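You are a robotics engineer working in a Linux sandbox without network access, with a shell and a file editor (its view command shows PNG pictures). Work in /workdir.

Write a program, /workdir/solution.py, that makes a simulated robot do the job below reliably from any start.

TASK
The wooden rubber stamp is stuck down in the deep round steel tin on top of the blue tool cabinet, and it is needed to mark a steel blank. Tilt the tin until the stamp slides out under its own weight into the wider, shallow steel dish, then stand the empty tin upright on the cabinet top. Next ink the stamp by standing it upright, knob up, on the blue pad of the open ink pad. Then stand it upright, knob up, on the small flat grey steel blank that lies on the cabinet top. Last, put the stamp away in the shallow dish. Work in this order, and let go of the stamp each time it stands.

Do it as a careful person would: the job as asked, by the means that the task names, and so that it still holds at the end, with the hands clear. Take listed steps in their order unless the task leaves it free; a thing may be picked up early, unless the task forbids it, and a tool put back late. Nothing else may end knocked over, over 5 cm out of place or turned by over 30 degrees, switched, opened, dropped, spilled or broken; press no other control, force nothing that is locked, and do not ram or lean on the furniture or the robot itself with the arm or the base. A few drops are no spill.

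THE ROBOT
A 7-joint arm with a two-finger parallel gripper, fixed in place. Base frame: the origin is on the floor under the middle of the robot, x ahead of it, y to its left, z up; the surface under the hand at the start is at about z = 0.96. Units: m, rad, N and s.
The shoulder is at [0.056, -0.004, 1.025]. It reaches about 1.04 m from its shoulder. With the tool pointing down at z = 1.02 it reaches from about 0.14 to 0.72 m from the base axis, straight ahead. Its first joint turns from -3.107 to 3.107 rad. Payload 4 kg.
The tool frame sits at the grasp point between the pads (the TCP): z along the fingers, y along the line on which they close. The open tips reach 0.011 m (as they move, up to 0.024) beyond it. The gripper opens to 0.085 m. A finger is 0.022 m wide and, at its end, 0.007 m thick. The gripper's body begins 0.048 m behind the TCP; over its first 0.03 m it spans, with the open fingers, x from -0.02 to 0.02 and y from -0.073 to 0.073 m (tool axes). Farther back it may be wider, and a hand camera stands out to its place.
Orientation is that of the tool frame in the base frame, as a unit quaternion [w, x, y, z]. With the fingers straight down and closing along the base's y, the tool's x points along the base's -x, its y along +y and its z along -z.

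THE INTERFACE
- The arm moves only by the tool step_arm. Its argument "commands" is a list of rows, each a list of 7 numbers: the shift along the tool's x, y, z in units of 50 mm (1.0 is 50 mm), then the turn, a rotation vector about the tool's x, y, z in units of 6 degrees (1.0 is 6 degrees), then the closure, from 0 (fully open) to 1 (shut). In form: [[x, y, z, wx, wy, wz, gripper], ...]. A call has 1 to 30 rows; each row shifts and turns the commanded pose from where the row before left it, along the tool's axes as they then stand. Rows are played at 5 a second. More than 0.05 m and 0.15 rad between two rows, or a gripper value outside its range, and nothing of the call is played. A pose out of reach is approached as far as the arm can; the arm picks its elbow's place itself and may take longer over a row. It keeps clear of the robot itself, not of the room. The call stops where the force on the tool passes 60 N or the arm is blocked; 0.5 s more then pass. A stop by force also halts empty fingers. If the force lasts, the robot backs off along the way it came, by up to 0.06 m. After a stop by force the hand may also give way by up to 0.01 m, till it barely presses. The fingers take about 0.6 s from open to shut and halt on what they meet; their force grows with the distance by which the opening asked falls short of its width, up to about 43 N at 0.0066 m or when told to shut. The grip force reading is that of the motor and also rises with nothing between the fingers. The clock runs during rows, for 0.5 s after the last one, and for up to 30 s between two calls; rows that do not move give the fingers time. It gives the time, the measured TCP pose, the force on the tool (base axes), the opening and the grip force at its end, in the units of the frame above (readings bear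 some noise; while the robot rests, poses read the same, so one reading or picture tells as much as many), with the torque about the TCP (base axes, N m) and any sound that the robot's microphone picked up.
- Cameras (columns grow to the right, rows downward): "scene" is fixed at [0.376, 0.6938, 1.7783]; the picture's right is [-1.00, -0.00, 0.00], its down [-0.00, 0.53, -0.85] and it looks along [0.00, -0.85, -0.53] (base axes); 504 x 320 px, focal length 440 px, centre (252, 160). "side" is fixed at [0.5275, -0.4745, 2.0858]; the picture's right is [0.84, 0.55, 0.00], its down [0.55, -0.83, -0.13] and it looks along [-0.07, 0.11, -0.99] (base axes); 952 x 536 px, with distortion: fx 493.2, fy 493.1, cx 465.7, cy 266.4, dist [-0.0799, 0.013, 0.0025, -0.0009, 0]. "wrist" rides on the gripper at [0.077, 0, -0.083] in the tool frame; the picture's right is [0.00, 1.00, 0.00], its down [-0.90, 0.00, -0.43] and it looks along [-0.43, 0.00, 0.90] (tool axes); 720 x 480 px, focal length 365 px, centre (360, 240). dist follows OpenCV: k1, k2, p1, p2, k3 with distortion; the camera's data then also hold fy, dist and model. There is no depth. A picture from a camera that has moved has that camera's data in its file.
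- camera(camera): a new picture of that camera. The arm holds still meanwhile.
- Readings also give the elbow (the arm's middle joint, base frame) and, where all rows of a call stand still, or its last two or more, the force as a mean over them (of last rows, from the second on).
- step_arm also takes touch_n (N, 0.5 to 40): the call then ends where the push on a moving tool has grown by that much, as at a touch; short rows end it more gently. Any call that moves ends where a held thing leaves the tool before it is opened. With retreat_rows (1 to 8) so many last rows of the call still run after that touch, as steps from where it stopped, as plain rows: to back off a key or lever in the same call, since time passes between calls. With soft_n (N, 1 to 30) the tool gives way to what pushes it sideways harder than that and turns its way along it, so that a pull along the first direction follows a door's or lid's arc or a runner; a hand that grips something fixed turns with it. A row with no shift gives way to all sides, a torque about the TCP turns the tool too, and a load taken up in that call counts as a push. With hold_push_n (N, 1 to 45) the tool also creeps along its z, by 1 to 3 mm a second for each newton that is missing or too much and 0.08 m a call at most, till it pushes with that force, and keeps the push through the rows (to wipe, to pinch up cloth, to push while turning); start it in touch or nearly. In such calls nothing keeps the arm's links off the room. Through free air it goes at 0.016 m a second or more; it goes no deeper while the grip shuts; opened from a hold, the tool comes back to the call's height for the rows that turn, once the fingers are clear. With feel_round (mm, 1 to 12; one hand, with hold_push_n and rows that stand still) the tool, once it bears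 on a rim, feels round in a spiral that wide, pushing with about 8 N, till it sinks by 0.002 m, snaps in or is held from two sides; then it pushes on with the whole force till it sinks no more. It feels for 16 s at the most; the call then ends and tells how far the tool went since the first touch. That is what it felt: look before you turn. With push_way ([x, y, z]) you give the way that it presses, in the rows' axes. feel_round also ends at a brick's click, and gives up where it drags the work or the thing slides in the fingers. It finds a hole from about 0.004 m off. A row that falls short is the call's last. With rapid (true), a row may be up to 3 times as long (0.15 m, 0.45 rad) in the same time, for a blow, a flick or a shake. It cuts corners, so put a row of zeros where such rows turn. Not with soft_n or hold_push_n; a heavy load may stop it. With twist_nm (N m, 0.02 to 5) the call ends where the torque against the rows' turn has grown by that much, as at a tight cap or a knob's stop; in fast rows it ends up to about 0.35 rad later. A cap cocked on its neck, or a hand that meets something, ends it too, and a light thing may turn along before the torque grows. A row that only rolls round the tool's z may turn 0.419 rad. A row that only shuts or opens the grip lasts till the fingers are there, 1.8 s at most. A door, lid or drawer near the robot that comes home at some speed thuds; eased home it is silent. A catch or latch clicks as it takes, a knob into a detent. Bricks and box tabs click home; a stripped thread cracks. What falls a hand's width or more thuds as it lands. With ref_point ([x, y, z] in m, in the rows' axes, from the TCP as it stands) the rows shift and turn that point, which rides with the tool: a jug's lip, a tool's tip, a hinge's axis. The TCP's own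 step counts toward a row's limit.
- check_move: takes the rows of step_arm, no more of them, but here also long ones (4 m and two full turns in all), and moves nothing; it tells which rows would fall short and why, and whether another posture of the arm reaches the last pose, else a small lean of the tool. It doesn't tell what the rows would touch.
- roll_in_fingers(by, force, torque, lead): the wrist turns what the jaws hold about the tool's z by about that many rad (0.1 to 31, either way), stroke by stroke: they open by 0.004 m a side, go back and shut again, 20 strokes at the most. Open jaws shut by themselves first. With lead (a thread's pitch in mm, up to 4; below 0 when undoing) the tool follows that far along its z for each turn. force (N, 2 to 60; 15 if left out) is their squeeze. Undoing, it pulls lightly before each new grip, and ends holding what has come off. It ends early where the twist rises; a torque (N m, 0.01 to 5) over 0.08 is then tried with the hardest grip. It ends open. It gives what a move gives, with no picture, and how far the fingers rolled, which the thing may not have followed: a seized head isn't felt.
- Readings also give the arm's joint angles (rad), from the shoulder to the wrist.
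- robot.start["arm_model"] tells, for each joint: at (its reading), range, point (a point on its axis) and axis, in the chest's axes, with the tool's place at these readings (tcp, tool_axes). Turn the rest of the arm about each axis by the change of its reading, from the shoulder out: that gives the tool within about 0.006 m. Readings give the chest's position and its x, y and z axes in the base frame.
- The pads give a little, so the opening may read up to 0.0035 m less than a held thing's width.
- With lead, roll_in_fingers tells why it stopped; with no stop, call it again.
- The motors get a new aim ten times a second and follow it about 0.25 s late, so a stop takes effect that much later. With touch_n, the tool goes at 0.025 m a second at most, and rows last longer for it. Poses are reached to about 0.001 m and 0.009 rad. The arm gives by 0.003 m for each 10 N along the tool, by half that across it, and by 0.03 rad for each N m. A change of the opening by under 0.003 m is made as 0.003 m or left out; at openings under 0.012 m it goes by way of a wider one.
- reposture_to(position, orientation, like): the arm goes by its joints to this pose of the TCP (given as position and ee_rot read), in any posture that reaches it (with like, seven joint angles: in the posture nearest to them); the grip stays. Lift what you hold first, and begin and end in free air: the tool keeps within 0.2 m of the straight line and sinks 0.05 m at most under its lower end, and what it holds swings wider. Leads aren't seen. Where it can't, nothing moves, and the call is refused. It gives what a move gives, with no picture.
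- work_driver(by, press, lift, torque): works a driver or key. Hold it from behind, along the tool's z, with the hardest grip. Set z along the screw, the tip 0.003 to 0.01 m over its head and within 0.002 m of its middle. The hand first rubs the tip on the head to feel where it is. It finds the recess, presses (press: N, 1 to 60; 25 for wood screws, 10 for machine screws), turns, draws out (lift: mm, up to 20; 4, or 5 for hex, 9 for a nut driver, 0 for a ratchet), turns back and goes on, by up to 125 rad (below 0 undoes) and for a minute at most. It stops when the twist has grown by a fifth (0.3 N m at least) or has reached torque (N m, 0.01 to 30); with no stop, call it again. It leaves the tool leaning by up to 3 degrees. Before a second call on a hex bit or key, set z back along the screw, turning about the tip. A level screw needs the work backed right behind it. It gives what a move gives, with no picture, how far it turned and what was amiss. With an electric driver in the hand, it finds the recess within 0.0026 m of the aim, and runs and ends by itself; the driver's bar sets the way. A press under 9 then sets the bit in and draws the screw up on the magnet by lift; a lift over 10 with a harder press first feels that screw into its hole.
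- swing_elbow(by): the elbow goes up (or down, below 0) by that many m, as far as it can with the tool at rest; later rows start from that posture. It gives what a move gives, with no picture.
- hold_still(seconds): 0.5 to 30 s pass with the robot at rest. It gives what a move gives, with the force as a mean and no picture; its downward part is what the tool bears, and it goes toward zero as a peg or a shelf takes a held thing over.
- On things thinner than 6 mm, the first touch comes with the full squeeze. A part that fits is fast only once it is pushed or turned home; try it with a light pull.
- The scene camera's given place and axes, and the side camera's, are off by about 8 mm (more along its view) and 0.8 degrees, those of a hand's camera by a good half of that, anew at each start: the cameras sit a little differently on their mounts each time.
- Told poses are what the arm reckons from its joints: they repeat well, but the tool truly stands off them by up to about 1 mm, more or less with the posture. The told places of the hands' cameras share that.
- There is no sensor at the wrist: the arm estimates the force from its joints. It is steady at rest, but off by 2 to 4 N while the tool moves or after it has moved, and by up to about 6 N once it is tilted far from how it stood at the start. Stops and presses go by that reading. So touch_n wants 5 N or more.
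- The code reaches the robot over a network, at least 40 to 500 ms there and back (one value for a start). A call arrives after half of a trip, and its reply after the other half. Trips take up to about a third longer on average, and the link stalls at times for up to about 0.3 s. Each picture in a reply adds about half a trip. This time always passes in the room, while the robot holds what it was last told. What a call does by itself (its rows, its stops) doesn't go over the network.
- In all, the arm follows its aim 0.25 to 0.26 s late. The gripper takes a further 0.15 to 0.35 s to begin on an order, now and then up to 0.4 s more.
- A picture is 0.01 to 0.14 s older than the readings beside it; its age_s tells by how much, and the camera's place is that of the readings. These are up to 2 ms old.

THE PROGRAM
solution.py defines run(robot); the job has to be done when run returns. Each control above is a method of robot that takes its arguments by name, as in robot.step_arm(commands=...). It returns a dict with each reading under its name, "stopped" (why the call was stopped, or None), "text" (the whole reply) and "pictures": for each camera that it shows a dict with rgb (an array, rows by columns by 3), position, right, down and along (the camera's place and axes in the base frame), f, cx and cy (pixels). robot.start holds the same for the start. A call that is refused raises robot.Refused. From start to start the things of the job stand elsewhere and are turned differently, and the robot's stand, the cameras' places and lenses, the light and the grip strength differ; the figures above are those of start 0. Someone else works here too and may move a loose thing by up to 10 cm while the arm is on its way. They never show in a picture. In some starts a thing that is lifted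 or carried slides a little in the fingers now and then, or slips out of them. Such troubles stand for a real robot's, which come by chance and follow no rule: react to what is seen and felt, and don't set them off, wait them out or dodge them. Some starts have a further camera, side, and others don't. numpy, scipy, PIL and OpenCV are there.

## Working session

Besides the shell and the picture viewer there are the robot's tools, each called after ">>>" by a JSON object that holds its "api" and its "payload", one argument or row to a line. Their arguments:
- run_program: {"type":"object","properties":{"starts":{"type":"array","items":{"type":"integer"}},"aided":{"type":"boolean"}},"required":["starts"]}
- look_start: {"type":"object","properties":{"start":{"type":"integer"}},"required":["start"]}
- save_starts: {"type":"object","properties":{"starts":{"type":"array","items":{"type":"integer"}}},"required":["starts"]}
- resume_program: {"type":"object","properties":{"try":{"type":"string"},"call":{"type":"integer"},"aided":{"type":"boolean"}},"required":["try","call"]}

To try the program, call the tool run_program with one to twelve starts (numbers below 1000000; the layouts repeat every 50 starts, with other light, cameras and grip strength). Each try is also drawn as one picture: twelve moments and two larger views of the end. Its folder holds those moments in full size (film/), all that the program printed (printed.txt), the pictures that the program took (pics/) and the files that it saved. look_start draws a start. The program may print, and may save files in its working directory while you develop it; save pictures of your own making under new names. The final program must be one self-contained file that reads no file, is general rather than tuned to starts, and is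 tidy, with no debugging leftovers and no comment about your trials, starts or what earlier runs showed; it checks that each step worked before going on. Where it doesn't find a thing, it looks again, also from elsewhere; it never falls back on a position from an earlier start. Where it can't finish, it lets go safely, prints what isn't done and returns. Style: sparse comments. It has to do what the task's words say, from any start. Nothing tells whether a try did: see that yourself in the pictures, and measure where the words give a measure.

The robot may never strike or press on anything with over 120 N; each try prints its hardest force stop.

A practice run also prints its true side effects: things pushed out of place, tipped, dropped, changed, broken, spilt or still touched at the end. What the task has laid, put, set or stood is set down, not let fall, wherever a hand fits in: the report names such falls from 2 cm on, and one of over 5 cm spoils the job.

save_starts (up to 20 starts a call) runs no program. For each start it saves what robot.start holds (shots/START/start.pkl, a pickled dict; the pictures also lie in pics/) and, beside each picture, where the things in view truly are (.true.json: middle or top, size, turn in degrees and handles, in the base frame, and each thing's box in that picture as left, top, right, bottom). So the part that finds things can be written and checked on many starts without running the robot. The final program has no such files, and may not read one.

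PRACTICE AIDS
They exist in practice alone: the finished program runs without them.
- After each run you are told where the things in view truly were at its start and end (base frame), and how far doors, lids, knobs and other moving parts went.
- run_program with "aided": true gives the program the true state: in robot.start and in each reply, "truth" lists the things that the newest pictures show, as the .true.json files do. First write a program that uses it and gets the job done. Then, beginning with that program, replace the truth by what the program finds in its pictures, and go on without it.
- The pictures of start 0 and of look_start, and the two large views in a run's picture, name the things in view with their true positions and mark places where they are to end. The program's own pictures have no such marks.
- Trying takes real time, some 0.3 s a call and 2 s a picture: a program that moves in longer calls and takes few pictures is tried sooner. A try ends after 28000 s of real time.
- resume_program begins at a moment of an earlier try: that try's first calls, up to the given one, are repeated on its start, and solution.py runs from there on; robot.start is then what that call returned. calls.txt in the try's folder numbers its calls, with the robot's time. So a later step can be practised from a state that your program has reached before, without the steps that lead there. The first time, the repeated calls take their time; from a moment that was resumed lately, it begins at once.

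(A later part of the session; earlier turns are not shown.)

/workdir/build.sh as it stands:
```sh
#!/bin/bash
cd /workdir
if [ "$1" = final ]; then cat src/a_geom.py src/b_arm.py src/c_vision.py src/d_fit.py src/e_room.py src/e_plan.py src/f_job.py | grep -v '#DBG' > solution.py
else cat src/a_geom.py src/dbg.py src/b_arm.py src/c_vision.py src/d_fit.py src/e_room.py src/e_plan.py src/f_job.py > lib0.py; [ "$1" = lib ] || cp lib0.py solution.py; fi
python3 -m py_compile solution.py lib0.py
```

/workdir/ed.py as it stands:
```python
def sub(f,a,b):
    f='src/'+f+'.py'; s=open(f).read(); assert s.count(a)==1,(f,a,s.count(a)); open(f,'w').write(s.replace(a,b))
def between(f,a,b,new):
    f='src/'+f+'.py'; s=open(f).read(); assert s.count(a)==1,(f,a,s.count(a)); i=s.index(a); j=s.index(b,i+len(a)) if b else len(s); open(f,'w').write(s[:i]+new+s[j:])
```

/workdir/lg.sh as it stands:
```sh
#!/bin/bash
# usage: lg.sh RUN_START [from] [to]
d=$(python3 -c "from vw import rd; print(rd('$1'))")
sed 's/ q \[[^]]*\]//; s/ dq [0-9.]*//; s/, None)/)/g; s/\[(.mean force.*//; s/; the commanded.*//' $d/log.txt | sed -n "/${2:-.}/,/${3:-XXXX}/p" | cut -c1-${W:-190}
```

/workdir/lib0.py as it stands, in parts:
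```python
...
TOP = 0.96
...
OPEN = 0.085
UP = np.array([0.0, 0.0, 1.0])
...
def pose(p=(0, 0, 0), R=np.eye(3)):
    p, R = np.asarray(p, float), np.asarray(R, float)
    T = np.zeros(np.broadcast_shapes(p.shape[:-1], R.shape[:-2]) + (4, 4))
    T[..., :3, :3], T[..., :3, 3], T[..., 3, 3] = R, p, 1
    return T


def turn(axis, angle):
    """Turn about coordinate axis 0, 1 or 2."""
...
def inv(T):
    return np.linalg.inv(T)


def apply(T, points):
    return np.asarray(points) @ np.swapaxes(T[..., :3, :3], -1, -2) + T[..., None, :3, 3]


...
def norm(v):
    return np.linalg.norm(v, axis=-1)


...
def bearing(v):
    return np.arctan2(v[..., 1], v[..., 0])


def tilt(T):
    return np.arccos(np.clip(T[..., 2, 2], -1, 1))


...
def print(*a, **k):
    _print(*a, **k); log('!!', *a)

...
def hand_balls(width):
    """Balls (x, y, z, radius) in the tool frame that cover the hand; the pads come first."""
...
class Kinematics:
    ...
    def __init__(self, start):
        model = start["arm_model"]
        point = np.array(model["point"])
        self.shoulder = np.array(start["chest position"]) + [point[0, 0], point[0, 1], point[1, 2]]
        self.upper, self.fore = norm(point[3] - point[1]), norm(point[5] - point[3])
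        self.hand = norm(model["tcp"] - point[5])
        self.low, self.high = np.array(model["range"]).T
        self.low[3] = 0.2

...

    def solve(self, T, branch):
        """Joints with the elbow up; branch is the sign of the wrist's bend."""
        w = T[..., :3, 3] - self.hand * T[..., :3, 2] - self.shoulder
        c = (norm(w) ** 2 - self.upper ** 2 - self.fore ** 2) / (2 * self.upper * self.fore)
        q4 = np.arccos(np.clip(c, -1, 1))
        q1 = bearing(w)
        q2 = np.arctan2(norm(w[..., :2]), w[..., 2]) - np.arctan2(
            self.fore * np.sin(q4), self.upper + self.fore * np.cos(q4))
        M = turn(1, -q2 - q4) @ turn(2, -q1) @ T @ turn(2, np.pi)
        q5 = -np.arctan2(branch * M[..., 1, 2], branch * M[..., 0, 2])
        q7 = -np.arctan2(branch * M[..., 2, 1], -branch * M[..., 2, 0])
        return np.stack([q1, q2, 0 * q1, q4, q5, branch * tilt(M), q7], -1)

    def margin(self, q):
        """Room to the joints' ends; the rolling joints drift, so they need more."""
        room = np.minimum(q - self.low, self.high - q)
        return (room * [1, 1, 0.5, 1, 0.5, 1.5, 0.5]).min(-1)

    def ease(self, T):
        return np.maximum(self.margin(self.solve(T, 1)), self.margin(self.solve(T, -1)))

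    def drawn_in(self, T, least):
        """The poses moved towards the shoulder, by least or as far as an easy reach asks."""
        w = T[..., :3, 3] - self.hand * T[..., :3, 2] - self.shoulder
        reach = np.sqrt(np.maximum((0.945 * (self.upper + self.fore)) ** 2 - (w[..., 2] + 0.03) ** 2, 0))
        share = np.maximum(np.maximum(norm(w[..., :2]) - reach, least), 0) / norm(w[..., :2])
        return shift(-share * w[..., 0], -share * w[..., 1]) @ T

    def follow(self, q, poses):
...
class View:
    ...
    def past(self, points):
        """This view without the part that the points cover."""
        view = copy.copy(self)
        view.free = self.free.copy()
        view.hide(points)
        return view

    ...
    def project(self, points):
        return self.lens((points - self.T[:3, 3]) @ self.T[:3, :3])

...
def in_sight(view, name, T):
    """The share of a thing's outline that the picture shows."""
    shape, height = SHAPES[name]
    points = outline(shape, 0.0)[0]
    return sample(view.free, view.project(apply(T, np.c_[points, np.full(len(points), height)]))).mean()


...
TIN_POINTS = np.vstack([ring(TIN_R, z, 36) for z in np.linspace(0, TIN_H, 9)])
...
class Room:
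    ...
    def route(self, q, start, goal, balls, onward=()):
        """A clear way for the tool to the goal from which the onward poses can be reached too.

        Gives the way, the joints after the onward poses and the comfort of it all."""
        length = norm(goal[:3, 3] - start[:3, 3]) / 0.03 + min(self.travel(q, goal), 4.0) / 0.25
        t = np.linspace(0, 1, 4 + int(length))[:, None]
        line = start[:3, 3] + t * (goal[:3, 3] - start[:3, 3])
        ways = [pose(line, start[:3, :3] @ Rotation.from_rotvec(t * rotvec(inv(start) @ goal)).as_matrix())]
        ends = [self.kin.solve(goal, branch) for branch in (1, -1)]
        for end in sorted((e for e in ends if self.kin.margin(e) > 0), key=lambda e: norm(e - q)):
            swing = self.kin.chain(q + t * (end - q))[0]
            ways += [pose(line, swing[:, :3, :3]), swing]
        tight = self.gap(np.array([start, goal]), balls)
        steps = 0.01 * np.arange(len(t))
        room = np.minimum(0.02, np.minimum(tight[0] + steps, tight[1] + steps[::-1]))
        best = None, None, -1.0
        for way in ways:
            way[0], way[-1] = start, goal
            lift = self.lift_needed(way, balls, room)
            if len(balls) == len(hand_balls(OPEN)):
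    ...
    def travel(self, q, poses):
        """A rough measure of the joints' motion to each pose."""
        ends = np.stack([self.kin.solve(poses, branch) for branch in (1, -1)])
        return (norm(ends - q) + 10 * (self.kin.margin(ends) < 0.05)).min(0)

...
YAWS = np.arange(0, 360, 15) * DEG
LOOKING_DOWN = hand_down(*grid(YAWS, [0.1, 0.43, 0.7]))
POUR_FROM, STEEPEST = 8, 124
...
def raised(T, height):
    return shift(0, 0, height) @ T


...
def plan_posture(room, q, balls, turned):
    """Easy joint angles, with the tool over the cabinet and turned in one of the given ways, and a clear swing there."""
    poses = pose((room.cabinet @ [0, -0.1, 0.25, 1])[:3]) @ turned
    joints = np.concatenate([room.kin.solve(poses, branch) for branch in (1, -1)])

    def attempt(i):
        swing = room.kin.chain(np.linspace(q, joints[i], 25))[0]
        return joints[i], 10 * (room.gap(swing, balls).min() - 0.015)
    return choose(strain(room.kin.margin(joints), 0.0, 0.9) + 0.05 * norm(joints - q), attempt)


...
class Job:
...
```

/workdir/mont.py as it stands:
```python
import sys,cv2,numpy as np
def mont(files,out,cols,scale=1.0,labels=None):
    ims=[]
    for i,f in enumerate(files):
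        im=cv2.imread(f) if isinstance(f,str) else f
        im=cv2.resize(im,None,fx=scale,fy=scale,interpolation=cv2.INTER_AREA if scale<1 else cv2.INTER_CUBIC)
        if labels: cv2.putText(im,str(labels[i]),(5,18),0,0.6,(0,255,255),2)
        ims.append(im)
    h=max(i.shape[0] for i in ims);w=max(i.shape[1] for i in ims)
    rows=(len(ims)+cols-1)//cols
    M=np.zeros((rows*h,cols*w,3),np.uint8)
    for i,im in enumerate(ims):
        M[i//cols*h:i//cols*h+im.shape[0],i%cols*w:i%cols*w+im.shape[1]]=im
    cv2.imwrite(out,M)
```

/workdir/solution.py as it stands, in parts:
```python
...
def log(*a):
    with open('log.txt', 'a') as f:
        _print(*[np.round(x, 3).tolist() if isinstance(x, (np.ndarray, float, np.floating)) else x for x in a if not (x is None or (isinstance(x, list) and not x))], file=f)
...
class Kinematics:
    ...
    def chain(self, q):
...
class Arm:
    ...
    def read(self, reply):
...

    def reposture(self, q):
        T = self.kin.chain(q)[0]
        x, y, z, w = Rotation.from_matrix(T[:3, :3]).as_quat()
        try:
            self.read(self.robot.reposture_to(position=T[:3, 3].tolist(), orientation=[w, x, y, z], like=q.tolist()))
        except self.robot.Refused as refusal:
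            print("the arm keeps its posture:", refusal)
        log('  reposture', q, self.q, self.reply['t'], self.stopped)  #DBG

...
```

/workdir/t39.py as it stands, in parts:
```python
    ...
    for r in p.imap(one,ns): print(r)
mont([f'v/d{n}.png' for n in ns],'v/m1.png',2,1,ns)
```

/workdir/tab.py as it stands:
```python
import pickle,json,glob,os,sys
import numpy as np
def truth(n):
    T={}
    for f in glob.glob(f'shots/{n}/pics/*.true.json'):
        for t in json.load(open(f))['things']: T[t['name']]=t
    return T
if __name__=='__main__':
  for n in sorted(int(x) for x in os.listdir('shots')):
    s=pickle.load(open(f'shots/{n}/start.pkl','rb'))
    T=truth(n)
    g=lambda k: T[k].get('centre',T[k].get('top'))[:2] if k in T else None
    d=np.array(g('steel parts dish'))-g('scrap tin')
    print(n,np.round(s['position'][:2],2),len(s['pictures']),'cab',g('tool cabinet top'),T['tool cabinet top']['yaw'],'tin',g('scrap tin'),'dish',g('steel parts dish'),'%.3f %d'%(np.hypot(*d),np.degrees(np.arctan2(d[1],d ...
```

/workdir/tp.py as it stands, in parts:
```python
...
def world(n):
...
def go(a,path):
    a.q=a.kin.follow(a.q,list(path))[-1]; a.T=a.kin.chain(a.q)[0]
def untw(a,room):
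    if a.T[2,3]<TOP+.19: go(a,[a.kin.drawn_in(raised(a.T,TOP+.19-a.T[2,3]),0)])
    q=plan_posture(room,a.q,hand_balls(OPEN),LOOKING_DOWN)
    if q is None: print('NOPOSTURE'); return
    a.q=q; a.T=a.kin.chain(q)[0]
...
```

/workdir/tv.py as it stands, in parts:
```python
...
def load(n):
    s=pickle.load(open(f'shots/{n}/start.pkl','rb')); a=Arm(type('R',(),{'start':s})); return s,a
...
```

```bash
cd /workdir && cat tp.py | head -70; python3 -c "
import pickle;s=pickle.load(open('shots/19/start.pkl','rb'));print(s['arm_model']['range'])"
```

```text
import sys
import lib0
from lib0 import *
from tab import truth
NM={'tape':'masking tape','pad':'ink pad','dish':'steel parts dish','tin':'scrap tin','blank':'short steel blank'}
L=[]
lib0.log=lambda *a:L.append(a)
def last():
    a=L[-1]; return f"[{a[2]}/{a[4]} c{a[6]:.2f} k{a[8]:.1f}]"
def world(n):
    s=pickle.load(open(f'shots/{n}/start.pkl','rb')); a=Arm(type('R',(),{'start':s})); Tr=truth(n)
    c=Tr['tool cabinet top']; cab=standing(*c['top'][:2],c['yaw']*DEG)
    room=Room(a.kin,cab)
    for k,v in NM.items():
        if v in Tr:
            t=Tr[v]; T=standing(*t['centre'][:2],t['yaw']*DEG)
            if k=='pad': T=T@shift(0,-0.036,0)
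            room.things[k]=T
    view=View(s['pictures']['wrist'],None,a.T)
    return a,room,view
def go(a,path):
    a.q=a.kin.follow(a.q,list(path))[-1]; a.T=a.kin.chain(a.q)[0]
def untw(a,room):
    if a.T[2,3]<TOP+.19: go(a,[a.kin.drawn_in(raised(a.T,TOP+.19-a.T[2,3]),0)])
    q=plan_posture(room,a.q,hand_balls(OPEN),LOOKING_DOWN)
    if q is None: print('NOPOSTURE'); return
    a.q=q; a.T=a.kin.chain(q)[0]
def sim(n):
    t0=time.time()
    a,room,view=world(n); out=f'{n}:'
    def look(p,r,d):
        way=plan_look(room,a,hand_balls(OPEN),view,LOOKING_DOWN,p,r,d,UP); 
        if way is None: return ' LOOKFAIL'
        go(a,way); return ''
    untw(a,room)
    out+=look(room.cabinet[:3,3],0.24,0.48)
    out+=look(room.things['tin'][:3,3]+[0,0,.075],0.1,0.25)
    p=plan_pinch(room,a); out+=' pinch'+last()
    if p is None: return out+' FAIL'
    way,grasp=p; go(a,[*way,grasp,raised(grasp,.03)]); tin=room.things.pop('tin'); held=inv(grasp)@tin
    p=plan_pour(room,a,held,STEEPEST); out+=' pour'+last()
    if p is None: return out+' FAIL'
    way,path=p; go(a,[*way,*path]); end=path[-1]@held; pd=bearing(end[:3,2])
    lip=[apply(P@held,ring(TIN_R,TIN_H))[:,2].min()-TOP for P in path[[-6,-1]]]
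    out+=f' lip{lip[0]*1000:.0f},{lip[1]*1000:.0f} dir{wrap(pd-bearing(room.things["dish"][:3,3]))/DEG:.0f}'
    go(a,raised(path[::-1],.03))
    p=plan_set_down(room,a,'tin',held,PINCH_OPENING,*tin_goals(room,tin[:3,3])); out+=' set'+last()
    if p is None: return out+' FAIL'
    go(a,[*p[0],p[1],raised(p[1],.06)]); room.things['tin']=p[1]@held; out+=' d%.0f'%(1000*norm((p[1]@held-tin)[:3,3]))
    d=room.things['dish'][:3,3]; rng=np.random.default_rng(n)
    off=rng.uniform(0.0,0.018); pd+=rng.normal()*.6
    room.things['stamp']=resting(d[0]+off*np.cos(pd),d[1]+off*np.sin(pd),pd,TOP+DISH_FLOOR)[1]
    a.width=KNOB_OPENING
    for name in ('pad','blank','dish'):
        for k in range(4):
            S=room.things['stamp']
            if abs(a.q[2])>.8: untw(a,room)
            out+=look(apply(S,[[0,0,.035]])[0],0.08,0.22)
            aims=[standing_goals(room,name),spare_goals(room,S,True),spare_goals(room,S,False)]
            for j,(h,goals) in enumerate([(KNOB,g) for g in aims]+[(NECK,aims[2])]):
                p=plan_pick(room,a,h,*goals)
                if p: break
            out+=f' | {name[0]}{j}'+last()
            if p is None: return out+' FAIL'
            way,grasp=p; go(a,[*way,grasp,raised(grasp,.04)]); held=inv(grasp)@room.things.pop('stamp')
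            for kind,goals in enumerate([standing_goals(room,name),spare_goals(room,S,True),spare_goals(room,S,False)]):
                p=plan_set_down(room,a,'stamp',held,KNOB_OPENING,*goals)
                if p: break
            if p is None: return out+' SETFAIL'
            put=p[1]; goal=put@held
[[-3.05433, 3.05433], [-2.19911, 2.19911], [-3.05433, 3.05433], [0.03491, 2.53073], [-3.05433, 3.05433], [-2.04204, 2.04204], [-3.05433, 3.05433]]
```

```bash
cd /workdir && python3 - <<'E'
import pickle,numpy as np,cv2
from lib0 import *
ims=[]
for n in range(50):
    s=pickle.load(open(f'shots/{n}/start.pkl','rb'))
    for cam in ('scene',):
        p=s['pictures'][cam]; v=View(p)
        P=np.array([[-0.1,0.16,z] for z in (1.0,1.2,1.4,1.6)])
        loc=(P-v.T[:3,3])@v.T[:3,:3]; uv=v.project(P)
        h,w=v.rgb.shape[:2]
        ok=((uv[:,0]>0)&(uv[:,0]<w)&(uv[:,1]>0)&(uv[:,1]<h)&(loc[:,2]>0))
        if ok[:3].all():
            im=np.ascontiguousarray(p['rgb'][...,::-1]).copy()
            for u in uv: cv2.circle(im,tuple(int(a) for a in u),3,(0,0,255),-1)
            cv2.putText(im,str(n),(5,20),0,0.7,(0,255,0),2)
            ims.append(cv2.resize(im,(420,280)))
print(len(ims))
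ims=ims[:9]+[np.zeros((280,420,3),np.uint8)]*9
cv2.imwrite('v/m1.png',np.vstack([np.hstack(ims[i*3:i*3+3]) for i in range(3)]))
E
```

```text
1
```

View /workdir/v/m1.png

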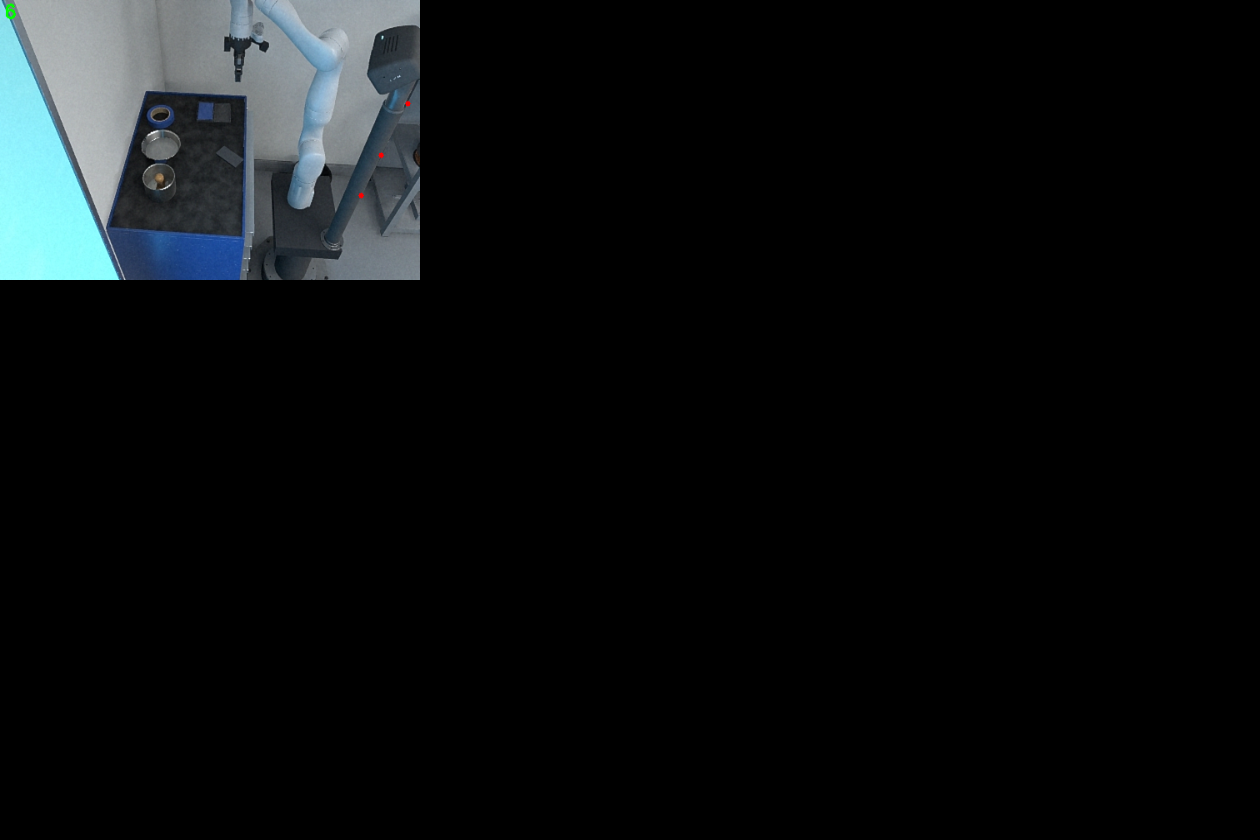

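```bash
cd /workdir && python3 - <<'E'
from ed import *
between('b_arm','    def reposture(self, q):',None,'''    def reposture(self, q, halvings=3):
        """Swing the joints to these angles, in stages if the whole swing is refused."""
        T = self.kin.chain(q)[0]
        x, y, z, w = Rotation.from_matrix(T[:3, :3]).as_quat()
        try:
            self.read(self.robot.reposture_to(position=T[:3, 3].tolist(), orientation=[w, x, y, z], like=q.tolist()))
        except self.robot.Refused:
            log('  reposture refused', halvings)  #DBG
            return halvings > 0 and self.reposture((self.q + q) / 2, halvings - 1) and self.reposture(q, halvings - 1)
        log('  reposture', q, self.q, self.reply['t'], self.stopped)  #DBG
        return not self.stopped
''')
E
./build.sh; grep -n -B3 -A2 'reposture' runs/022_start219/calls.txt | sed -n 1,30p
cat >> solution.py <<'E'

def run(robot):
    arm = Arm(robot); arm.closure = 1.0
    print(arm.q)
    print(arm.reposture(np.array([-0.561, 0.006, -0.0, 1.562, 0.52, 1.081, -0.88])), arm.q, arm.width)
E
```

```text
1:1 9.8 s reposture_to
2-2 12.2 s step_arm
3-3 12.3 s camera
```

```bash
cd /workdir && awk '$2>365 && $2<390' runs/022_start219/calls.txt
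```

```text
149 365.5 s step_arm
150 367.0 s step_arm
151 367.1 s camera
152 375.6 s step_arm
153 385.4 s step_arm
```

>>> {"api": "resume_program", "payload": {
  "try": "022_start219",
  "call": 152,
  "aided": true
}}

```text
start 219: the program ran to its end; ended at 387 s after 7 calls; force stops 0; side effects: stamp is still touched; picture: runs/023_start219/film.png
truly, at the start (base frame, m): scrap tin middle [0.55, -0.29, 0.997], turned -90.0 degrees; steel parts dish middle [0.54, -0.44, 0.981], turned -90.0 degrees; tool cabinet top top [0.476, -0.37, 0.96], turned -90.0 degrees; rubber stamp middle [0.55, -0.29, 1.003], turned -90.0 degrees; ink pad middle [0.365, -0.608, 0.968], turned 90.0 degrees; short steel blank middle [0.321, -0.139, 0.964], turned 179.0 degrees
truly, at the end (base frame, m): scrap tin middle [0.57, -0.228, 0.997], turned -153.0 degrees; steel parts dish middle [0.54, -0.44, 0.981], turned -90.0 degrees; tool cabinet top top [0.476, -0.37, 0.96], turned -90.0 degrees; rubber stamp middle [0.384, -0.377, 1.181], turned 105.0 degrees; ink pad middle [0.365, -0.608, 0.968], turned 90.0 degrees; short steel blank middle [0.321, -0.139, 0.964], turned 179.0 degrees; top tool cabinet drawer middle [0.377, -0.37, 0.872], slid to 0.0 (shut 0.0, open 0.375); second tool cabinet drawer middle [0.377, -0.37, 0.779], slid to 0.0 (shut 0.0, open 0.375); masking tape middle [0.61, -0.64, 0.972], turned -90.0 degrees
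truly, parts that move: top tool cabinet drawer slides from 0 (shut) to 375 (open) mm: 0 at the start, 0 to 0 on the way, 0 at the end; second tool cabinet drawer slides from 0 (shut) to 375 (open) mm: 0 at the start, 0 to 0 on the way, 0 at the end; third tool cabinet drawer slides from 0 (shut) to 375 (open) mm: 0 at the start, 0 to 0 on the way, 0 at the end
[-0.545 -0.211  0.091  1.604  2.998 -1.525 -2.538]
True [-0.414  0.003  0.145  1.564  0.525  1.084 -0.883] 0.0311
```

```bash
cd /workdir && export OMP_NUM_THREADS=1 OPENBLAS_NUM_THREADS=1 && sed -n '70,$p' tp.py; cp lib0.py libA.py; sed 's/for branch in (1, -1)/for branch in (1,)/; s/self.margin(self.solve(T, -1))/self.margin(self.solve(T, 1))/; s/self.low\[3\] = 0.2/self.low[3] = 0.2; self.low[5] = 0.0/' lib0.py > libB.py; diff libA.py libB.py | grep -c '^>' 
```

```text
            put=p[1]; goal=put@held
            out+=f' {180-tilt(grasp)/DEG:.0f}>{180-tilt(put)/DEG:.0f}'+('' if kind==0 else f' VIA{kind}{room.under(along(goal,.035))}')
            go(a,[*p[0],p[1],raised(p[1],.06)]); room.things['stamp']=goal
            if kind==0: break
    return out+f' q3={a.q[2]:.2f} {time.time()-t0:.0f}s'
if __name__=='__main__':
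    from multiprocessing import Pool
    ns=[int(x) for x in sys.argv[1:]] or range(50)
    with Pool(2) as P:
        for o in P.imap(sim,ns): print(o,flush=True)
5
```

```bash
cd /workdir && export OMP_NUM_THREADS=1 OPENBLAS_NUM_THREADS=1 && python3 - <<'E'
s=open('tp.py').read()
# mimic Job.plan: untwist and retry when there is no plan
s=s.replace("def sim(n):","""FL=[0,0]
def retry(f):
    def g(room,a,*args):
        p=f(room,a,*args)
        if p is None and g.on:
            q,T=a.q,a.T
            if a.T[2,3]<TOP+.19: go(a,[a.kin.drawn_in(raised(a.T,TOP+.19-a.T[2,3]),0)])
            held=args[1] if f is plan_set_down0 and args[0]=='tin' else args[0] if f is plan_pour0 else None
            turned=LOOKING_DOWN if held is None else turn(2, YAWS) @ pose(R=held[:3, :3].T)
            q2=plan_posture(room,a.q,hand_balls(OPEN),turned)
            if q2 is not None: a.q=q2; a.T=a.kin.chain(q2)[0]
            p=f(room,a,*args)
            if p is None: a.q,a.T=q,T
            else: FL[1]+=1
        return p
    g.on=True
    return g
plan_set_down0,plan_pour0=plan_set_down,plan_pour
plan_look,plan_pinch,plan_pour,plan_set_down,plan_pick=map(retry,(plan_look,plan_pinch,plan_pour,plan_set_down,plan_pick))
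def sim(n):
    FL[:]=0,0""")
s=s.replace("a.q=a.kin.follow(a.q,list(path))[-1];","q0=a.q; a.q=a.kin.follow(a.q,list(path))[-1]; FL[0]+=int(q0[5]*a.q[5]<0);")
s=s.replace("f' q3={a.q[2]:.2f}","f' flips={FL[0]} untw={FL[1]} q3={a.q[2]:.2f}")
for k in 'AB': open(f'tp{k}.py','w').write(s.replace('lib0','lib'+k))
E
time python3 tpA.py > tpA.txt; time python3 tpB.py > tpB.txt; for k in A B; do echo $k FAIL $(grep -c FAIL tp$k.txt) VIA $(grep -o VIA tp$k.txt | wc -l) flips $(grep -o 'flips=[0-9]*' tp$k.txt | cut -d= -f2 | paste -sd+ | bc) untw $(grep -o 'untw=[0-9]*' tp$k.txt | cut -d= -f2 | paste -sd+ | bc); done
```

```text
A FAIL 0 VIA 3 flips untw
B FAIL 0 VIA 4 flips untw
real	0m59.399s
user	1m53.530s
sys	0m2.578s

real	0m48.370s
user	1m31.549s
sys	0m2.461s
bash: bc: command not found
bash: bc: command not found
bash: bc: command not found
bash: bc: command not found
```

```bash
cd /workdir && python3 - <<'E'
import re,numpy as np
for k in 'AB':
    s=open(f'tp{k}.txt').read()
    c=np.array([float(x) for x in re.findall(r' c([0-9.]+) k',s)])
    print(k,[sum(map(int,re.findall(w+r'=(\d+)',s))) for w in ('flips','untw')],len(c),np.percentile(c,[1,5,10,50]), np.mean([float(x) for x in re.findall(r' k([0-9.]+)\]',s)]))
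E
grep -E 'VIA|untw=[1-9]' tpB.txt | cut -c1-330; cat tq.py | head -40
```

```text
A [11, 2] 303 [0.0402 0.14   0.2    0.35  ] 0.6643564356435644
B [0, 3] 304 [0.0403 0.1415 0.203  0.35  ] 0.6694078947368421
3: pinch[116/1 c0.35 k0.2] pour[52/1 c0.35 k0.1] lip29,42 dir85 set[358/1 c0.49 k0.6] d55 | p2[840/1 c0.46 k2.5] 15>15 VIA2None | p0[181/1 c0.31 k1.7] 38>52 | b0[412/4 c0.18 k0.3] 22>22 | d0[1201/9 c0.17 k0.3] 8>8 flips=0 untw=0 q3=-0.35 2s
5: pinch[110/1 c0.35 k0.1] pour[51/1 c0.35 k0.1] lip29,42 dir84 set[344/1 c0.48 k0.2] d17 | p0[4/5 c0.04 k6.6] 15>90 | b0[1350/1 c0.49 k0.4] 0>0 | d0[1147/1 c0.43 k0.2] 15>15 flips=0 untw=1 q3=-0.20 2s
8: pinch[43/1 c0.30 k0.3] pour[27/1 c0.32 k0.1] lip29,42 dir109 set[378/1 c0.40 k0.2] d10 | p2[1191/1 c0.44 k1.8] 17>17 VIA2dish | p0[201/1 c0.42 k1.7] 30>60 | b0[784/1 c0.36 k0.3] 15>15 | d0[1174/1 c0.47 k0.2] 15>15 flips=0 untw=0 q3=-0.39 2s
13: pinch[111/1 c0.35 k0.1] pour[52/1 c0.35 k0.1] lip29,42 dir87 set[359/1 c0.49 k0.4] d36 | p2[907/1 c0.33 k2.8] 15>15 VIA2None | p0[443/1 c0.28 k1.5] 45>45 | b0[1380/1 c0.44 k0.2] 0>0 | d0[1153/8 c0.13 k0.2] 15>15 flips=0 untw=0 q3=-0.42 2s
26: pinch[17/1 c0.28 k0.4] pour[13/1 c0.28 k0.3] lip29,42 dir124 set[377/1 c0.43 k0.3] d11 | p2[246/11 c0.06 k2.8] 15>15 VIA2None | p0[322/1 c0.27 k1.4] 37>52 | b0[1143/1 c0.48 k0.3] 15>15 | d0[1219/1 c0.30 k0.2] 22>22 flips=0 untw=0 q3=-0.47 2s
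40: pinch[98/1 c0.32 k0.2] pour[42/1 c0.34 k0.1] lip29,42 dir99 set[356/1 c0.48 k0.4] d35 | p1[48/24 c0.17 k4.4] 17>82 | b0[757/1 c0.28 k0.3] 23>22 | d0[1139/1 c0.24 k0.2] 22>22 flips=0 untw=1 q3=0.10 6s
45: pinch[112/1 c0.35 k0.1] pour[52/1 c0.35 k0.1] lip29,42 dir86 set[342/1 c0.50 k0.2] d20 | p1[204/13 c0.02 k3.6] 17>82 | b0[195/1 c0.25 k0.6] 38>38 | d0[1218/1 c0.40 k0.2] 15>15 flips=0 untw=1 q3=0.09 7s
from tp import *
def sim(n):
    a,room,view=world(n); out=f'{n}:'; rng=np.random.default_rng(n+1000)
    d=room.things['dish'][:3,3]; untw(a,room); q0=a.q.copy(); fails=[]
    for yaw in np.arange(0,360,30)+rng.uniform(0,30):
        off=rng.uniform(0,0.02); pd=yaw*DEG; o=pd+rng.normal()*.7
        S=resting(d[0]+off*np.cos(o),d[1]+off*np.sin(o),pd,TOP+DISH_FLOOR)[1]; room.things['stamp']=S
        a.q=q0; a.T=a.kin.chain(q0)[0]; a.width=OPEN
        way=plan_look(room,a,hand_balls(OPEN),view,LOOKING_DOWN,along(S,.035),.07,.21,UP); go(a,way)
        aims=[standing_goals(room,'pad'),spare_goals(room,S,True),spare_goals(room,S,False)]
        for last in (0,1):
            for j,(h,goals) in enumerate([(KNOB,g) for g in aims]+[(NECK,aims[2])]):
                p=plan_pick(room,a,h,*goals)
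                if p: break
            if p: break
            untw(a,room)
        out+=f' {j}{"u"*last}' if p else f' X({wrap(pd-bearing(d))/DEG:.0f},{off*1000:.0f})'
    return out
if __name__=='__main__':
    from multiprocessing import Pool
    ns=[int(x) for x in sys.argv[1:]] or range(50)
    with Pool(2) as P:
        for o in P.imap(sim,ns): print(o,flush=True)
```

```bash
cd /workdir && export OMP_NUM_THREADS=1 OPENBLAS_NUM_THREADS=1 && python3 - <<'E'
from ed import *
sub('b_arm','        self.low[3] = 0.2\n','        self.low[[3, 5]] = 0.2, 0.0  # neither elbow nor wrist is to straighten\n')
sub('b_arm','''    def solve(self, T, branch):
        """Joints with the elbow up; branch is the sign of the wrist's bend."""''','''    def solve(self, T):
        """The joint angles with the elbow up."""''')
sub('b_arm','''        q5 = -np.arctan2(branch * M[..., 1, 2], branch * M[..., 0, 2])
        q7 = -np.arctan2(branch * M[..., 2, 1], -branch * M[..., 2, 0])
        return np.stack([q1, q2, 0 * q1, q4, q5, branch * tilt(M), q7], -1)''','''        q5, q7 = -bearing(M[..., :3, 2]), -np.arctan2(M[..., 2, 1], -M[..., 2, 0])
        return np.stack([q1, q2, 0 * q1, q4, q5, tilt(M), q7], -1)''')
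sub('b_arm','return np.maximum(self.margin(self.solve(T, 1)), self.margin(self.solve(T, -1)))','return self.margin(self.solve(T))')
sub('e_room','''        ends = [self.kin.solve(goal, branch) for branch in (1, -1)]
        for end in sorted((e for e in ends if self.kin.margin(e) > 0), key=lambda e: norm(e - q)):
            swing = self.kin.chain(q + t * (end - q))[0]
''','''        if self.kin.ease(goal) > 0:
            swing = self.kin.chain(q + t * (self.kin.solve(goal) - q))[0]
''')
sub('e_room','''        ends = np.stack([self.kin.solve(poses, branch) for branch in (1, -1)])
        return (norm(ends - q) + 10 * (self.kin.margin(ends) < 0.05)).min(0)''','''        ends = self.kin.solve(poses)
        return norm(ends - q) + 10 * (self.kin.margin(ends) < 0.05)''')
sub('e_plan','np.concatenate([room.kin.solve(poses, branch) for branch in (1, -1)])','room.kin.solve(poses)')
E
./build.sh; sed 's/libA/lib0/' tpA.py > tp.py; python3 tp.py > tp0.txt; diff <(sed 's/ [0-9]*s$//' tp0.txt) <(sed 's/ [0-9]*s$//' tpB.txt) | wc -l; python3 tq.py > tq2.txt; grep -c X tq2.txt; grep X tq2.txt | head; grep -c X tq_dish.txt
```

```text
0
1
14: 2 0 0 0 0 0 0 0 2 2 X(-7,6) 2
0
```

```bash
cd /workdir && ./lg.sh 22_222 'STEP pour' 'STEP ink' | grep -v '  find' | cut -c1-170 | head -50; echo; ./lg.sh 22_225 'DISPLACE dish' 'STEP stand' | grep -v 'find tape' | cut -c1-200 | head -48
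```

```text
STEP pour the stamp into the dish 13.2
  choose plan_look 369 tried 1 comfort 0.546 cost 0.06
  move 16 t 26.9 at [0.532, -0.128, 1.168] miss 1.5 0.004 F [-1.0, -0.9, 0.3] w 0.085
picture 3 ('p tin', [0.55, -0.153, 0.997], -90.0, 0) ('stamp', [0.55, -0.153, 1.003], -90.0, 0, [[0.55, -0.153, 1.025]])
  choose plan_pinch 175 tried 1 comfort 0.345 cost 0.17
  move 11 t 30.9 at [0.502, -0.165, 1.108] miss 0.5 0.007 F [-3.4, 0.1, 1.9] w 0.085
  grip 0.03 0.03 0.2 [-3.4, 0.0, 2.1] 
picture 4 ('p tin', [0.55, -0.153, 0.997], -90.0, 0) ('stamp', [0.55, -0.153, 1.003], -90.0, 0, [[0.55, -0.153, 1.025]])
  move 2 t 33.7 at [0.5, -0.165, 1.067] miss 0.8 0.005 F [-3.7, 0.4, 3.1] w 0.03
  move 5 t 35.4 at [0.501, -0.165, 1.037] miss 0.7 0.006 F [-4.5, 0.2, 1.3] w 0.03
  grip 0.0 0.007 28.5 [-3.7, 0.4, 2.4] 
  move 4 t 37.9 at [0.5, -0.165, 1.068] miss 0.3 0.007 F [-2.0, 0.4, -0.3] w 0.006
picture 5 ('p tin', [0.554, -0.16, 1.028], -97.0, 5) ('stamp', [0.568, -0.154, 1.035], -97.0, 3, [[0.568, -0.153, 1.057]])
  tin fit [1.237, -0.286, 1.267] [-0.512, 5.426, 0.137] 0.945 centre [0.553, -0.16, 1.029] 5.276
  choose plan_look 238 tried 1 comfort 0.545 cost 0.58
  move 6 t 40.2 at [0.54, -0.179, 1.09] miss 1.0 0.006 F [-2.3, -0.3, 1.2] w 0.006
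picture 6 ('p tin', [0.588, -0.158, 1.049], -81.0, 2) ('stamp', [0.598, -0.149, 1.055], -82.0, 2, [[0.598, -0.15, 1.076]])
!! DISPLACE dish [0.002, 0.055]
  choose plan_pour 78 tried 1 comfort 0.353 cost 0.039
  move 19 t 44.9 at [0.506, -0.356, 1.134] miss 1.5 0.006 F [-1.4, -0.4, -1.0] w 0.006
  move 18 t 49.1 at [0.565, -0.304, 1.11] miss 0.8 0.008 F [-3.4, 0.2, 1.2] w 0.006
picture 7 ('p tin', [0.518, -0.32, 1.065], -20.0, 79) ('stamp', [0.513, -0.303, 1.039], -22.0, 92, [[0.521, -0.283, 1.038]])
  tin fit [2.108, 1.617, -0.041] [-0.03, -2.117, 0.173] 0.951 centre [0.52, -0.319, 1.068] 81.741
  move 27 t 55.4 at [0.576, -0.266, 1.076] miss 1.4 0.007 F [-4.5, 2.7, -0.8] w 0.006
picture 8 ('p tin', [0.526, -0.309, 1.065], -33.0, 120) ('stamp', [0.561, -0.273, 0.995], -92.0, 105, [[0.582, -0.276, 0.989]])
  move 6 t 58.9 at [0.569, -0.291, 1.107] miss 0.7 0.007 F [-4.6, 1.6, 0.0] w 0.006
picture 9 ('p tin', [0.519, -0.334, 1.096], -33.0, 121) ('stamp', [0.56, -0.279, 0.99], -99.0, 89, [[0.581, -0.282, 0.99]])
  move 26 t 64.7 at [0.475, -0.336, 1.157] miss 0.3 0.005 F [-2.2, 0.6, 2.1] w 0.006
  choose plan_look 228 tried 1 comfort 0.241 cost 0.668
  move 15 t 68.8 at [0.494, -0.088, 1.147] miss 1.2 0.006 F [-2.3, -0.4, 0.9] w 0.006
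picture 10 ('p tin', [0.537, -0.056, 1.107], -66.0, 4) ('stamp', [0.56, -0.279, 0.99], -99.0, 89, [[0.581, -0.282, 0.99]])
MOVED dish
  choose plan_look 229 tried 1 comfort 0.201 cost 0.61
  move 6 t 71.6 at [0.49, -0.142, 1.147] miss 1.3 0.006 F [-1.2, 0.2, 0.0] w 0.006
picture 11 ('p tin', [0.534, -0.11, 1.106], -67.0, 4) ('stamp', [0.56, -0.279, 0.99], -99.0, 89, [[0.581, -0.282, 0.99]])
  stamp fit [0.561, -0.279, 0.991] [0.583, -0.282, 0.99] tilt 93 yaw 81 xz 0.012 q 0.836 [1891, 3446, 2713]
  stamp fit [0.561, -0.278, 0.991] [0.582, -0.282, 0.99] tilt 93 yaw 81 xz 0.012 q 0.826 [3516, 3402, 3399, 2982, 2863, 2877]
STEP stand the tin on the cabinet 71.6
picture 12 ('p tin', [0.534, -0.109, 1.106], -67.0, 4) ('stamp', [0.56, -0.279, 0.99], -99.0, 89, [[0.581, -0.282, 0.99]])
  tin fit [0.416, -0.094, 0.468] [0.016, -0.807, 0.882] 0.97 centre [0.532, -0.111, 1.108] 0.94
  choose plan_set_down 255 tried 10 comfort 0.211 cost 3.195
  move 28 t 83.7 at [0.512, -0.49, 1.071] miss 1.7 0.003 F [-0.4, -0.4, 0.0] w 0.006
picture 13 ('p tin', [0.506, -0.436, 1.03], -6.0, 3) ('stamp', [0.56, -0.279, 0.99], -99.0, 89, [[0.581, -0.282, 0.99]])
  tin fit [0.044, 0.14, -0.276] [0.1, 1.454, -0.894] 0.977 centre [0.505, -0.44, 1.032] 1.487
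  move 2 t 85.0 at [0.511, -0.491, 1.06] miss 1.1 0.003 F [-0.2, 0.3, -0.7] w 0.006
  move 18 t 89.1 at [0.512, -0.49, 1.042] miss 1.6 0.002 F [-0.4, 0.3, 0.3] w 0.006
  move 18 t 91.4 at [0.51, -0.491, 1.041] miss 16.7 0.006 F [-0.7, 1.3, 1.1] w 0.006 stopped in row 9: the force on the tool changed by as much as was asked
  move 17 t 93.3 at [0.51, -0.491, 1.041] miss 16.7 0.006 F [-0.6, 0.6, 1.5] w 0.006 stopped in row 7: the force on the tool changed by as much as was asked
  move 17 t 95.2 at [0.51, -0.491, 1.041] miss 16.7 0.003 F [-0.3, 0.1, 1.4] w 0.006 stopped in row 7: the force on the tool changed by as much as was asked
  touched at 4.679

!! DISPLACE dish [0.063, 0.035]
  choose plan_pour 41 tried 1 comfort 0.335 cost 0.096
  move 21 t 49.6 at [0.546, -0.36, 1.128] miss 2.4 0.008 F [1.2, 1.8, -4.0] w 0.007
  move 20 t 54.3 at [0.614, -0.31, 1.11] miss 0.9 0.007 F [1.6, 1.0, -3.6] w 0.007
picture 7 ('p tin', [0.568, -0.326, 1.067], -11.0, 80) ('stamp', [0.562, -0.311, 1.04], -18.0, 91, [[0.568, -0.29, 1.039]])
  tin fit [0.262, 0.484, -0.583] [0.274, 0.228, -0.263] 0.96 centre [0.567, -0.327, 1.068] 79.982
  find dish [0.585, -0.253] 0.0 -0.029
!! the dish is no longer where it was
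picture 8 ('p tin', [0.568, -0.326, 1.067], -11.0, 80) ('stamp', [0.561, -0.311, 1.04], -18.0, 91, [[0.568, -0.29, 1.039]])
  tin fit [0.142, 0.115, 0.175] [0.261, -0.074, -0.109] 0.963 centre [0.567, -0.327, 1.068] 79.95
  choose plan_set_down 415 tried 1 comfort 0.473 cost 1.199
  move 18 t 59.8 at [0.571, -0.154, 1.073] miss 1.6 0.007 F [1.8, -4.1, 0.7] w 0.006
picture 9 ('p tin', [0.531, -0.121, 1.031], 56.0, 2) ('stamp', [0.52, -0.099, 1.037], 30.0, 2, [[0.519, -0.1, 1.059]])
  tin fit [0.95, 0.608, 2.117] [-0.599, -0.464, 0.471] 0.974 centre [0.532, -0.123, 1.032] 0.492
  move 2 t 61.5 at [0.571, -0.158, 1.06] miss 1.5 0.004 F [2.7, -3.4, -0.1] w 0.006
  move 18 t 65.8 at [0.57, -0.159, 1.042] miss 1.4 0.002 F [3.2, -2.6, 0.7] w 0.006
  move 17 t 68.0 at [0.571, -0.158, 1.04] miss 14.5 0.006 F [2.9, -2.0, 2.5] w 0.006 stopped in row 7: the force on the tool changed by as much as was asked
  touched at 2.453
  grip 0.03 0.03 0.0 [2.8, -1.9, 2.1] 
  move 5 t 71.0 at [0.57, -0.158, 1.091] miss 1.1 0.002 F [2.1, -4.2, -0.4] w 0.03
  grip 0.085 0.085 0.1 [1.6, -0.8, -1.1] 
  move 4 t 74.0 at [0.57, -0.158, 1.14] miss 0.5 0.003 F [3.9, -3.1, -0.7] w 0.085
  choose plan_posture 74 tried 1 comfort 0.602 cost 0.063
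  reposture [-1.253, 0.17, -0.0, 1.378, -0.672, 1.386, 1.309] [-1.267, 0.171, -0.012, 1.379, -0.674, 1.388, 1.312] 77.4
  choose plan_look 400 tried 1 comfort 0.537 cost 0.08
  move 14 t 80.9 at [0.507, -0.149, 1.177] miss 1.2 0.003 F [1.6, -0.8, 0.2] w 0.085
picture 10 ('p tin', [0.53, -0.125, 0.997], 55.0, 0) ('stamp', [0.519, -0.103, 1.003], 29.0, 0, [[0.519, -0.103, 1.025]])
  find dish [0.525, -0.292] 0.0 0.828
  find tin [0.53, -0.126] 0.0 0.978
  find blank [0.424, -0.099] 73.0 0.973
  find tin [0.53, -0.126] 0.0 0.978
  choose plan_pinch 78 tried 1 comfort 0.353 cost 0.141
  move 10 t 85.0 at [0.49, -0.092, 1.108] miss 0.9 0.006 F [4.9, -4.1, 1.1] w 0.085
  grip 0.03 0.03 0.1 [4.8, -4.1, 1.1] 
picture 11 ('p tin', [0.53, -0.125, 0.997], 55.0, 0) ('stamp', [0.519, -0.103, 1.003], 29.0, 0, [[0.519, -0.103, 1.025]])
  find tin [0.53, -0.125] 0.0 0.991
  move 2 t 87.8 at [0.491, -0.091, 1.066] miss 1.2 0.004 F [1.9, -4.1, 1.3] w 0.03
  move 5 t 89.4 at [0.491, -0.091, 1.06] miss 23.0 0.004 F [2.8, -0.3, 1.3] w 0.03 stopped in row 4: the force on the tool changed by as much as was asked
!! the arm did not get there (stopped in row 4: the force on the tool changed by as much as was asked
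  move 4 t 90.9 at [0.491, -0.091, 1.097] miss 0.8 0.0 F [1.7, -3.6, -2.4] w 0.03
  grip 0.085 0.085 0.1 [1.6, -3.7, -2.5] 
  choose plan_look 399 tried 1 comfort 0.493 cost 0.223
  move 11 t 95.5 at [0.513, -0.155, 1.175] miss 0.5 0.002 F [0.9, -0.3, -0.2] w 0.085
picture 12 ('p tin', [0.53, -0.125, 0.997], 55.0, 0) ('stamp', [0.519, -0.103, 1.003], 29.0, 0, [[0.519, -0.103, 1.025]])
  find dish [0.522, -0.292] 0.0 0.515
  find tin [0.529, -0.127] 0.0 0.978
  find blank [0.424, -0.101] 73.0 0.977
  find tin [0.529, -0.127] 0.0 0.978
```

```bash
cd /workdir && export OMP_NUM_THREADS=1 OPENBLAS_NUM_THREADS=1 && cat > t42.py <<'E'
from tp import *
def sim(n):
    a,room,view=world(n)
    untw(a,room)
    go(a,plan_look(room,a,hand_balls(OPEN),view,LOOKING_DOWN,room.things['tin'][:3,3]+[0,0,.075],0.1,0.25,UP))
    way,grasp=plan_pinch(room,a); go(a,[*way,grasp,raised(grasp,.03)]); tin=room.things.pop('tin'); held=inv(grasp)@tin
    way,path=plan_pour(room,a,held,STEEPEST)
    s=pickle.load(open(f'shots/{n}/start.pkl','rb')); pic=s['pictures']['wrist']; mount=inv(view.hand)@view.T
    out=[]
    for T in path[:POUR_FROM+2]:
        v=View(pic,T@mount,T,0.006).past(apply(T@held,TIN_POINTS))
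        out.append(int(100*in_sight(v,'dish',room.things['dish'])))
    return n,out
if __name__=='__main__':
    from multiprocessing import Pool
    with Pool(2) as P:
        for o in P.imap(sim,range(0,50,2)): print(*o,flush=True)
E
python3 t42.py; sed 's/from tp import/from tpA import/' tq.py > tqA.py; python3 tqA.py 14
```

```text
0 [0, 0, 1, 8, 13, 18, 23, 19, 18, 19]
2 [0, 0, 2, 9, 14, 18, 22, 20, 18, 20]
4 [0, 0, 2, 8, 14, 18, 23, 20, 19, 19]
6 [0, 0, 1, 8, 13, 18, 22, 19, 18, 19]
8 [0, 0, 2, 8, 13, 20, 23, 21, 19, 19]
10 [0, 0, 2, 8, 13, 18, 23, 19, 19, 19]
12 [0, 0, 2, 8, 13, 18, 23, 20, 18, 19]
14 [0, 0, 2, 13, 22, 21, 25, 25, 18, 19]
16 [0, 0, 2, 8, 13, 18, 23, 20, 18, 19]
18 [0, 0, 1, 8, 13, 18, 22, 20, 18, 19]
20 [0, 0, 1, 8, 13, 18, 23, 19, 19, 19]
22 [0, 0, 2, 8, 13, 18, 23, 20, 18, 19]
24 [0, 0, 2, 8, 13, 18, 22, 20, 18, 19]
26 [0, 0, 3, 10, 24, 37, 27, 23, 19, 19]
28 [0, 0, 2, 8, 13, 18, 22, 19, 19, 19]
30 [0, 0, 2, 8, 13, 18, 23, 19, 19, 19]
32 [0, 0, 2, 8, 13, 18, 23, 20, 19, 19]
34 [0, 0, 1, 8, 14, 18, 22, 20, 19, 19]
36 [0, 0, 2, 8, 13, 18, 23, 21, 19, 19]
38 [0, 0, 2, 8, 13, 18, 23, 20, 19, 19]
40 [0, 0, 1, 8, 15, 22, 24, 20, 18, 19]
42 [0, 0, 2, 9, 14, 23, 23, 20, 18, 19]
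44 [0, 0, 2, 8, 13, 20, 23, 20, 19, 19]
46 [0, 0, 2, 8, 14, 18, 22, 20, 18, 19]
48 [0, 0, 2, 8, 13, 18, 23, 19, 19, 19]
14: 2 0 0 0 0 0 0 0 2 2 X(-7,6) 2
```

```bash
cd /workdir && grep -A3 '^picture 7' runs/022_start222/log.txt | cut -c1-120; for f in runs/02[12]_*/log.txt runs/01[3-6]_*/log.txt; do awk '/tin fit/{t=$NF} /find dish/{if(t>60 && p) printf "%s ", $NF} {p=($0 ~ /tin fit/)}' $f; done; echo; cat vw.py; python3 vw.py 22_222 7
```

```text
picture 7 ('p tin', [0.518, -0.32, 1.065], -20.0, 79, None) ('stamp', [0.513, -0.303, 1.039], -22.0, 92, [[0.521, -0.283
  tin fit [2.108, 1.617, -0.041] [-0.03, -2.117, 0.173] 0.951 centre [0.52, -0.319, 1.068] 81.741
  find dish [0.546, -0.255] 0.0 0.552
  move 27 t 55.4 at [0.576, -0.266, 1.076] miss 1.4 0.007 q [-0.04, 0.66, -0.17, 1.82, 1.67, 1.48, 0.12] dq 0.01 F [-4.5
0.922 0.95 0.981 0.972 0.955 0.961 0.962 0.951 0.988 0.987 0.975 0.976 0.138 0.99 0.032 0.956 0.552 0.977 -0.029 0.97 -0.065 0.986 0.785 0.972 0.964 0.965 0.95 0.978 0.951 0.987 0.982 0.975 0.963 0.971 0.949 0.949 0.923 0.954 0.981 0.989 0.967 0.954 0.988 0.955 0.967 0.988 0.974 0.97 0.973 0.965 0.906 0.989 0.959 0.994 0.941 0.964 0.982 0.963 0.953 0.947 0.976 0.946 0.937 0.977 0.96 0.964 0.933 0.968 0.984 0.971 0.919 0.969 0.977 
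import sys,glob,pickle,cv2,numpy as np
from mont import mont
def rd(k):
    k=str(k)
    if '_' in k:
        a,b=k.split('_'); return f'runs/{int(a):03d}_start{b}'
    return glob.glob(f'runs/{int(k):03d}_*')[0]
if __name__=='__main__':
    d=rd(sys.argv[1]); fs=sorted(glob.glob(d+'/pics/*wrist.png'))
    fs=[f for f in fs if not f.split('/')[-1].startswith('000')]
    idx=[int(x) for x in sys.argv[2:]] or range(1,len(fs)+1)
    cols=5 if len(idx)>12 else 4 if len(idx)>6 else 3 if len(idx)>4 else 2
    mont([fs[i-1] for i in idx],'v/m1.png',cols,{5:.5,4:.62,3:.8,2:1}[cols],list(idx))
```

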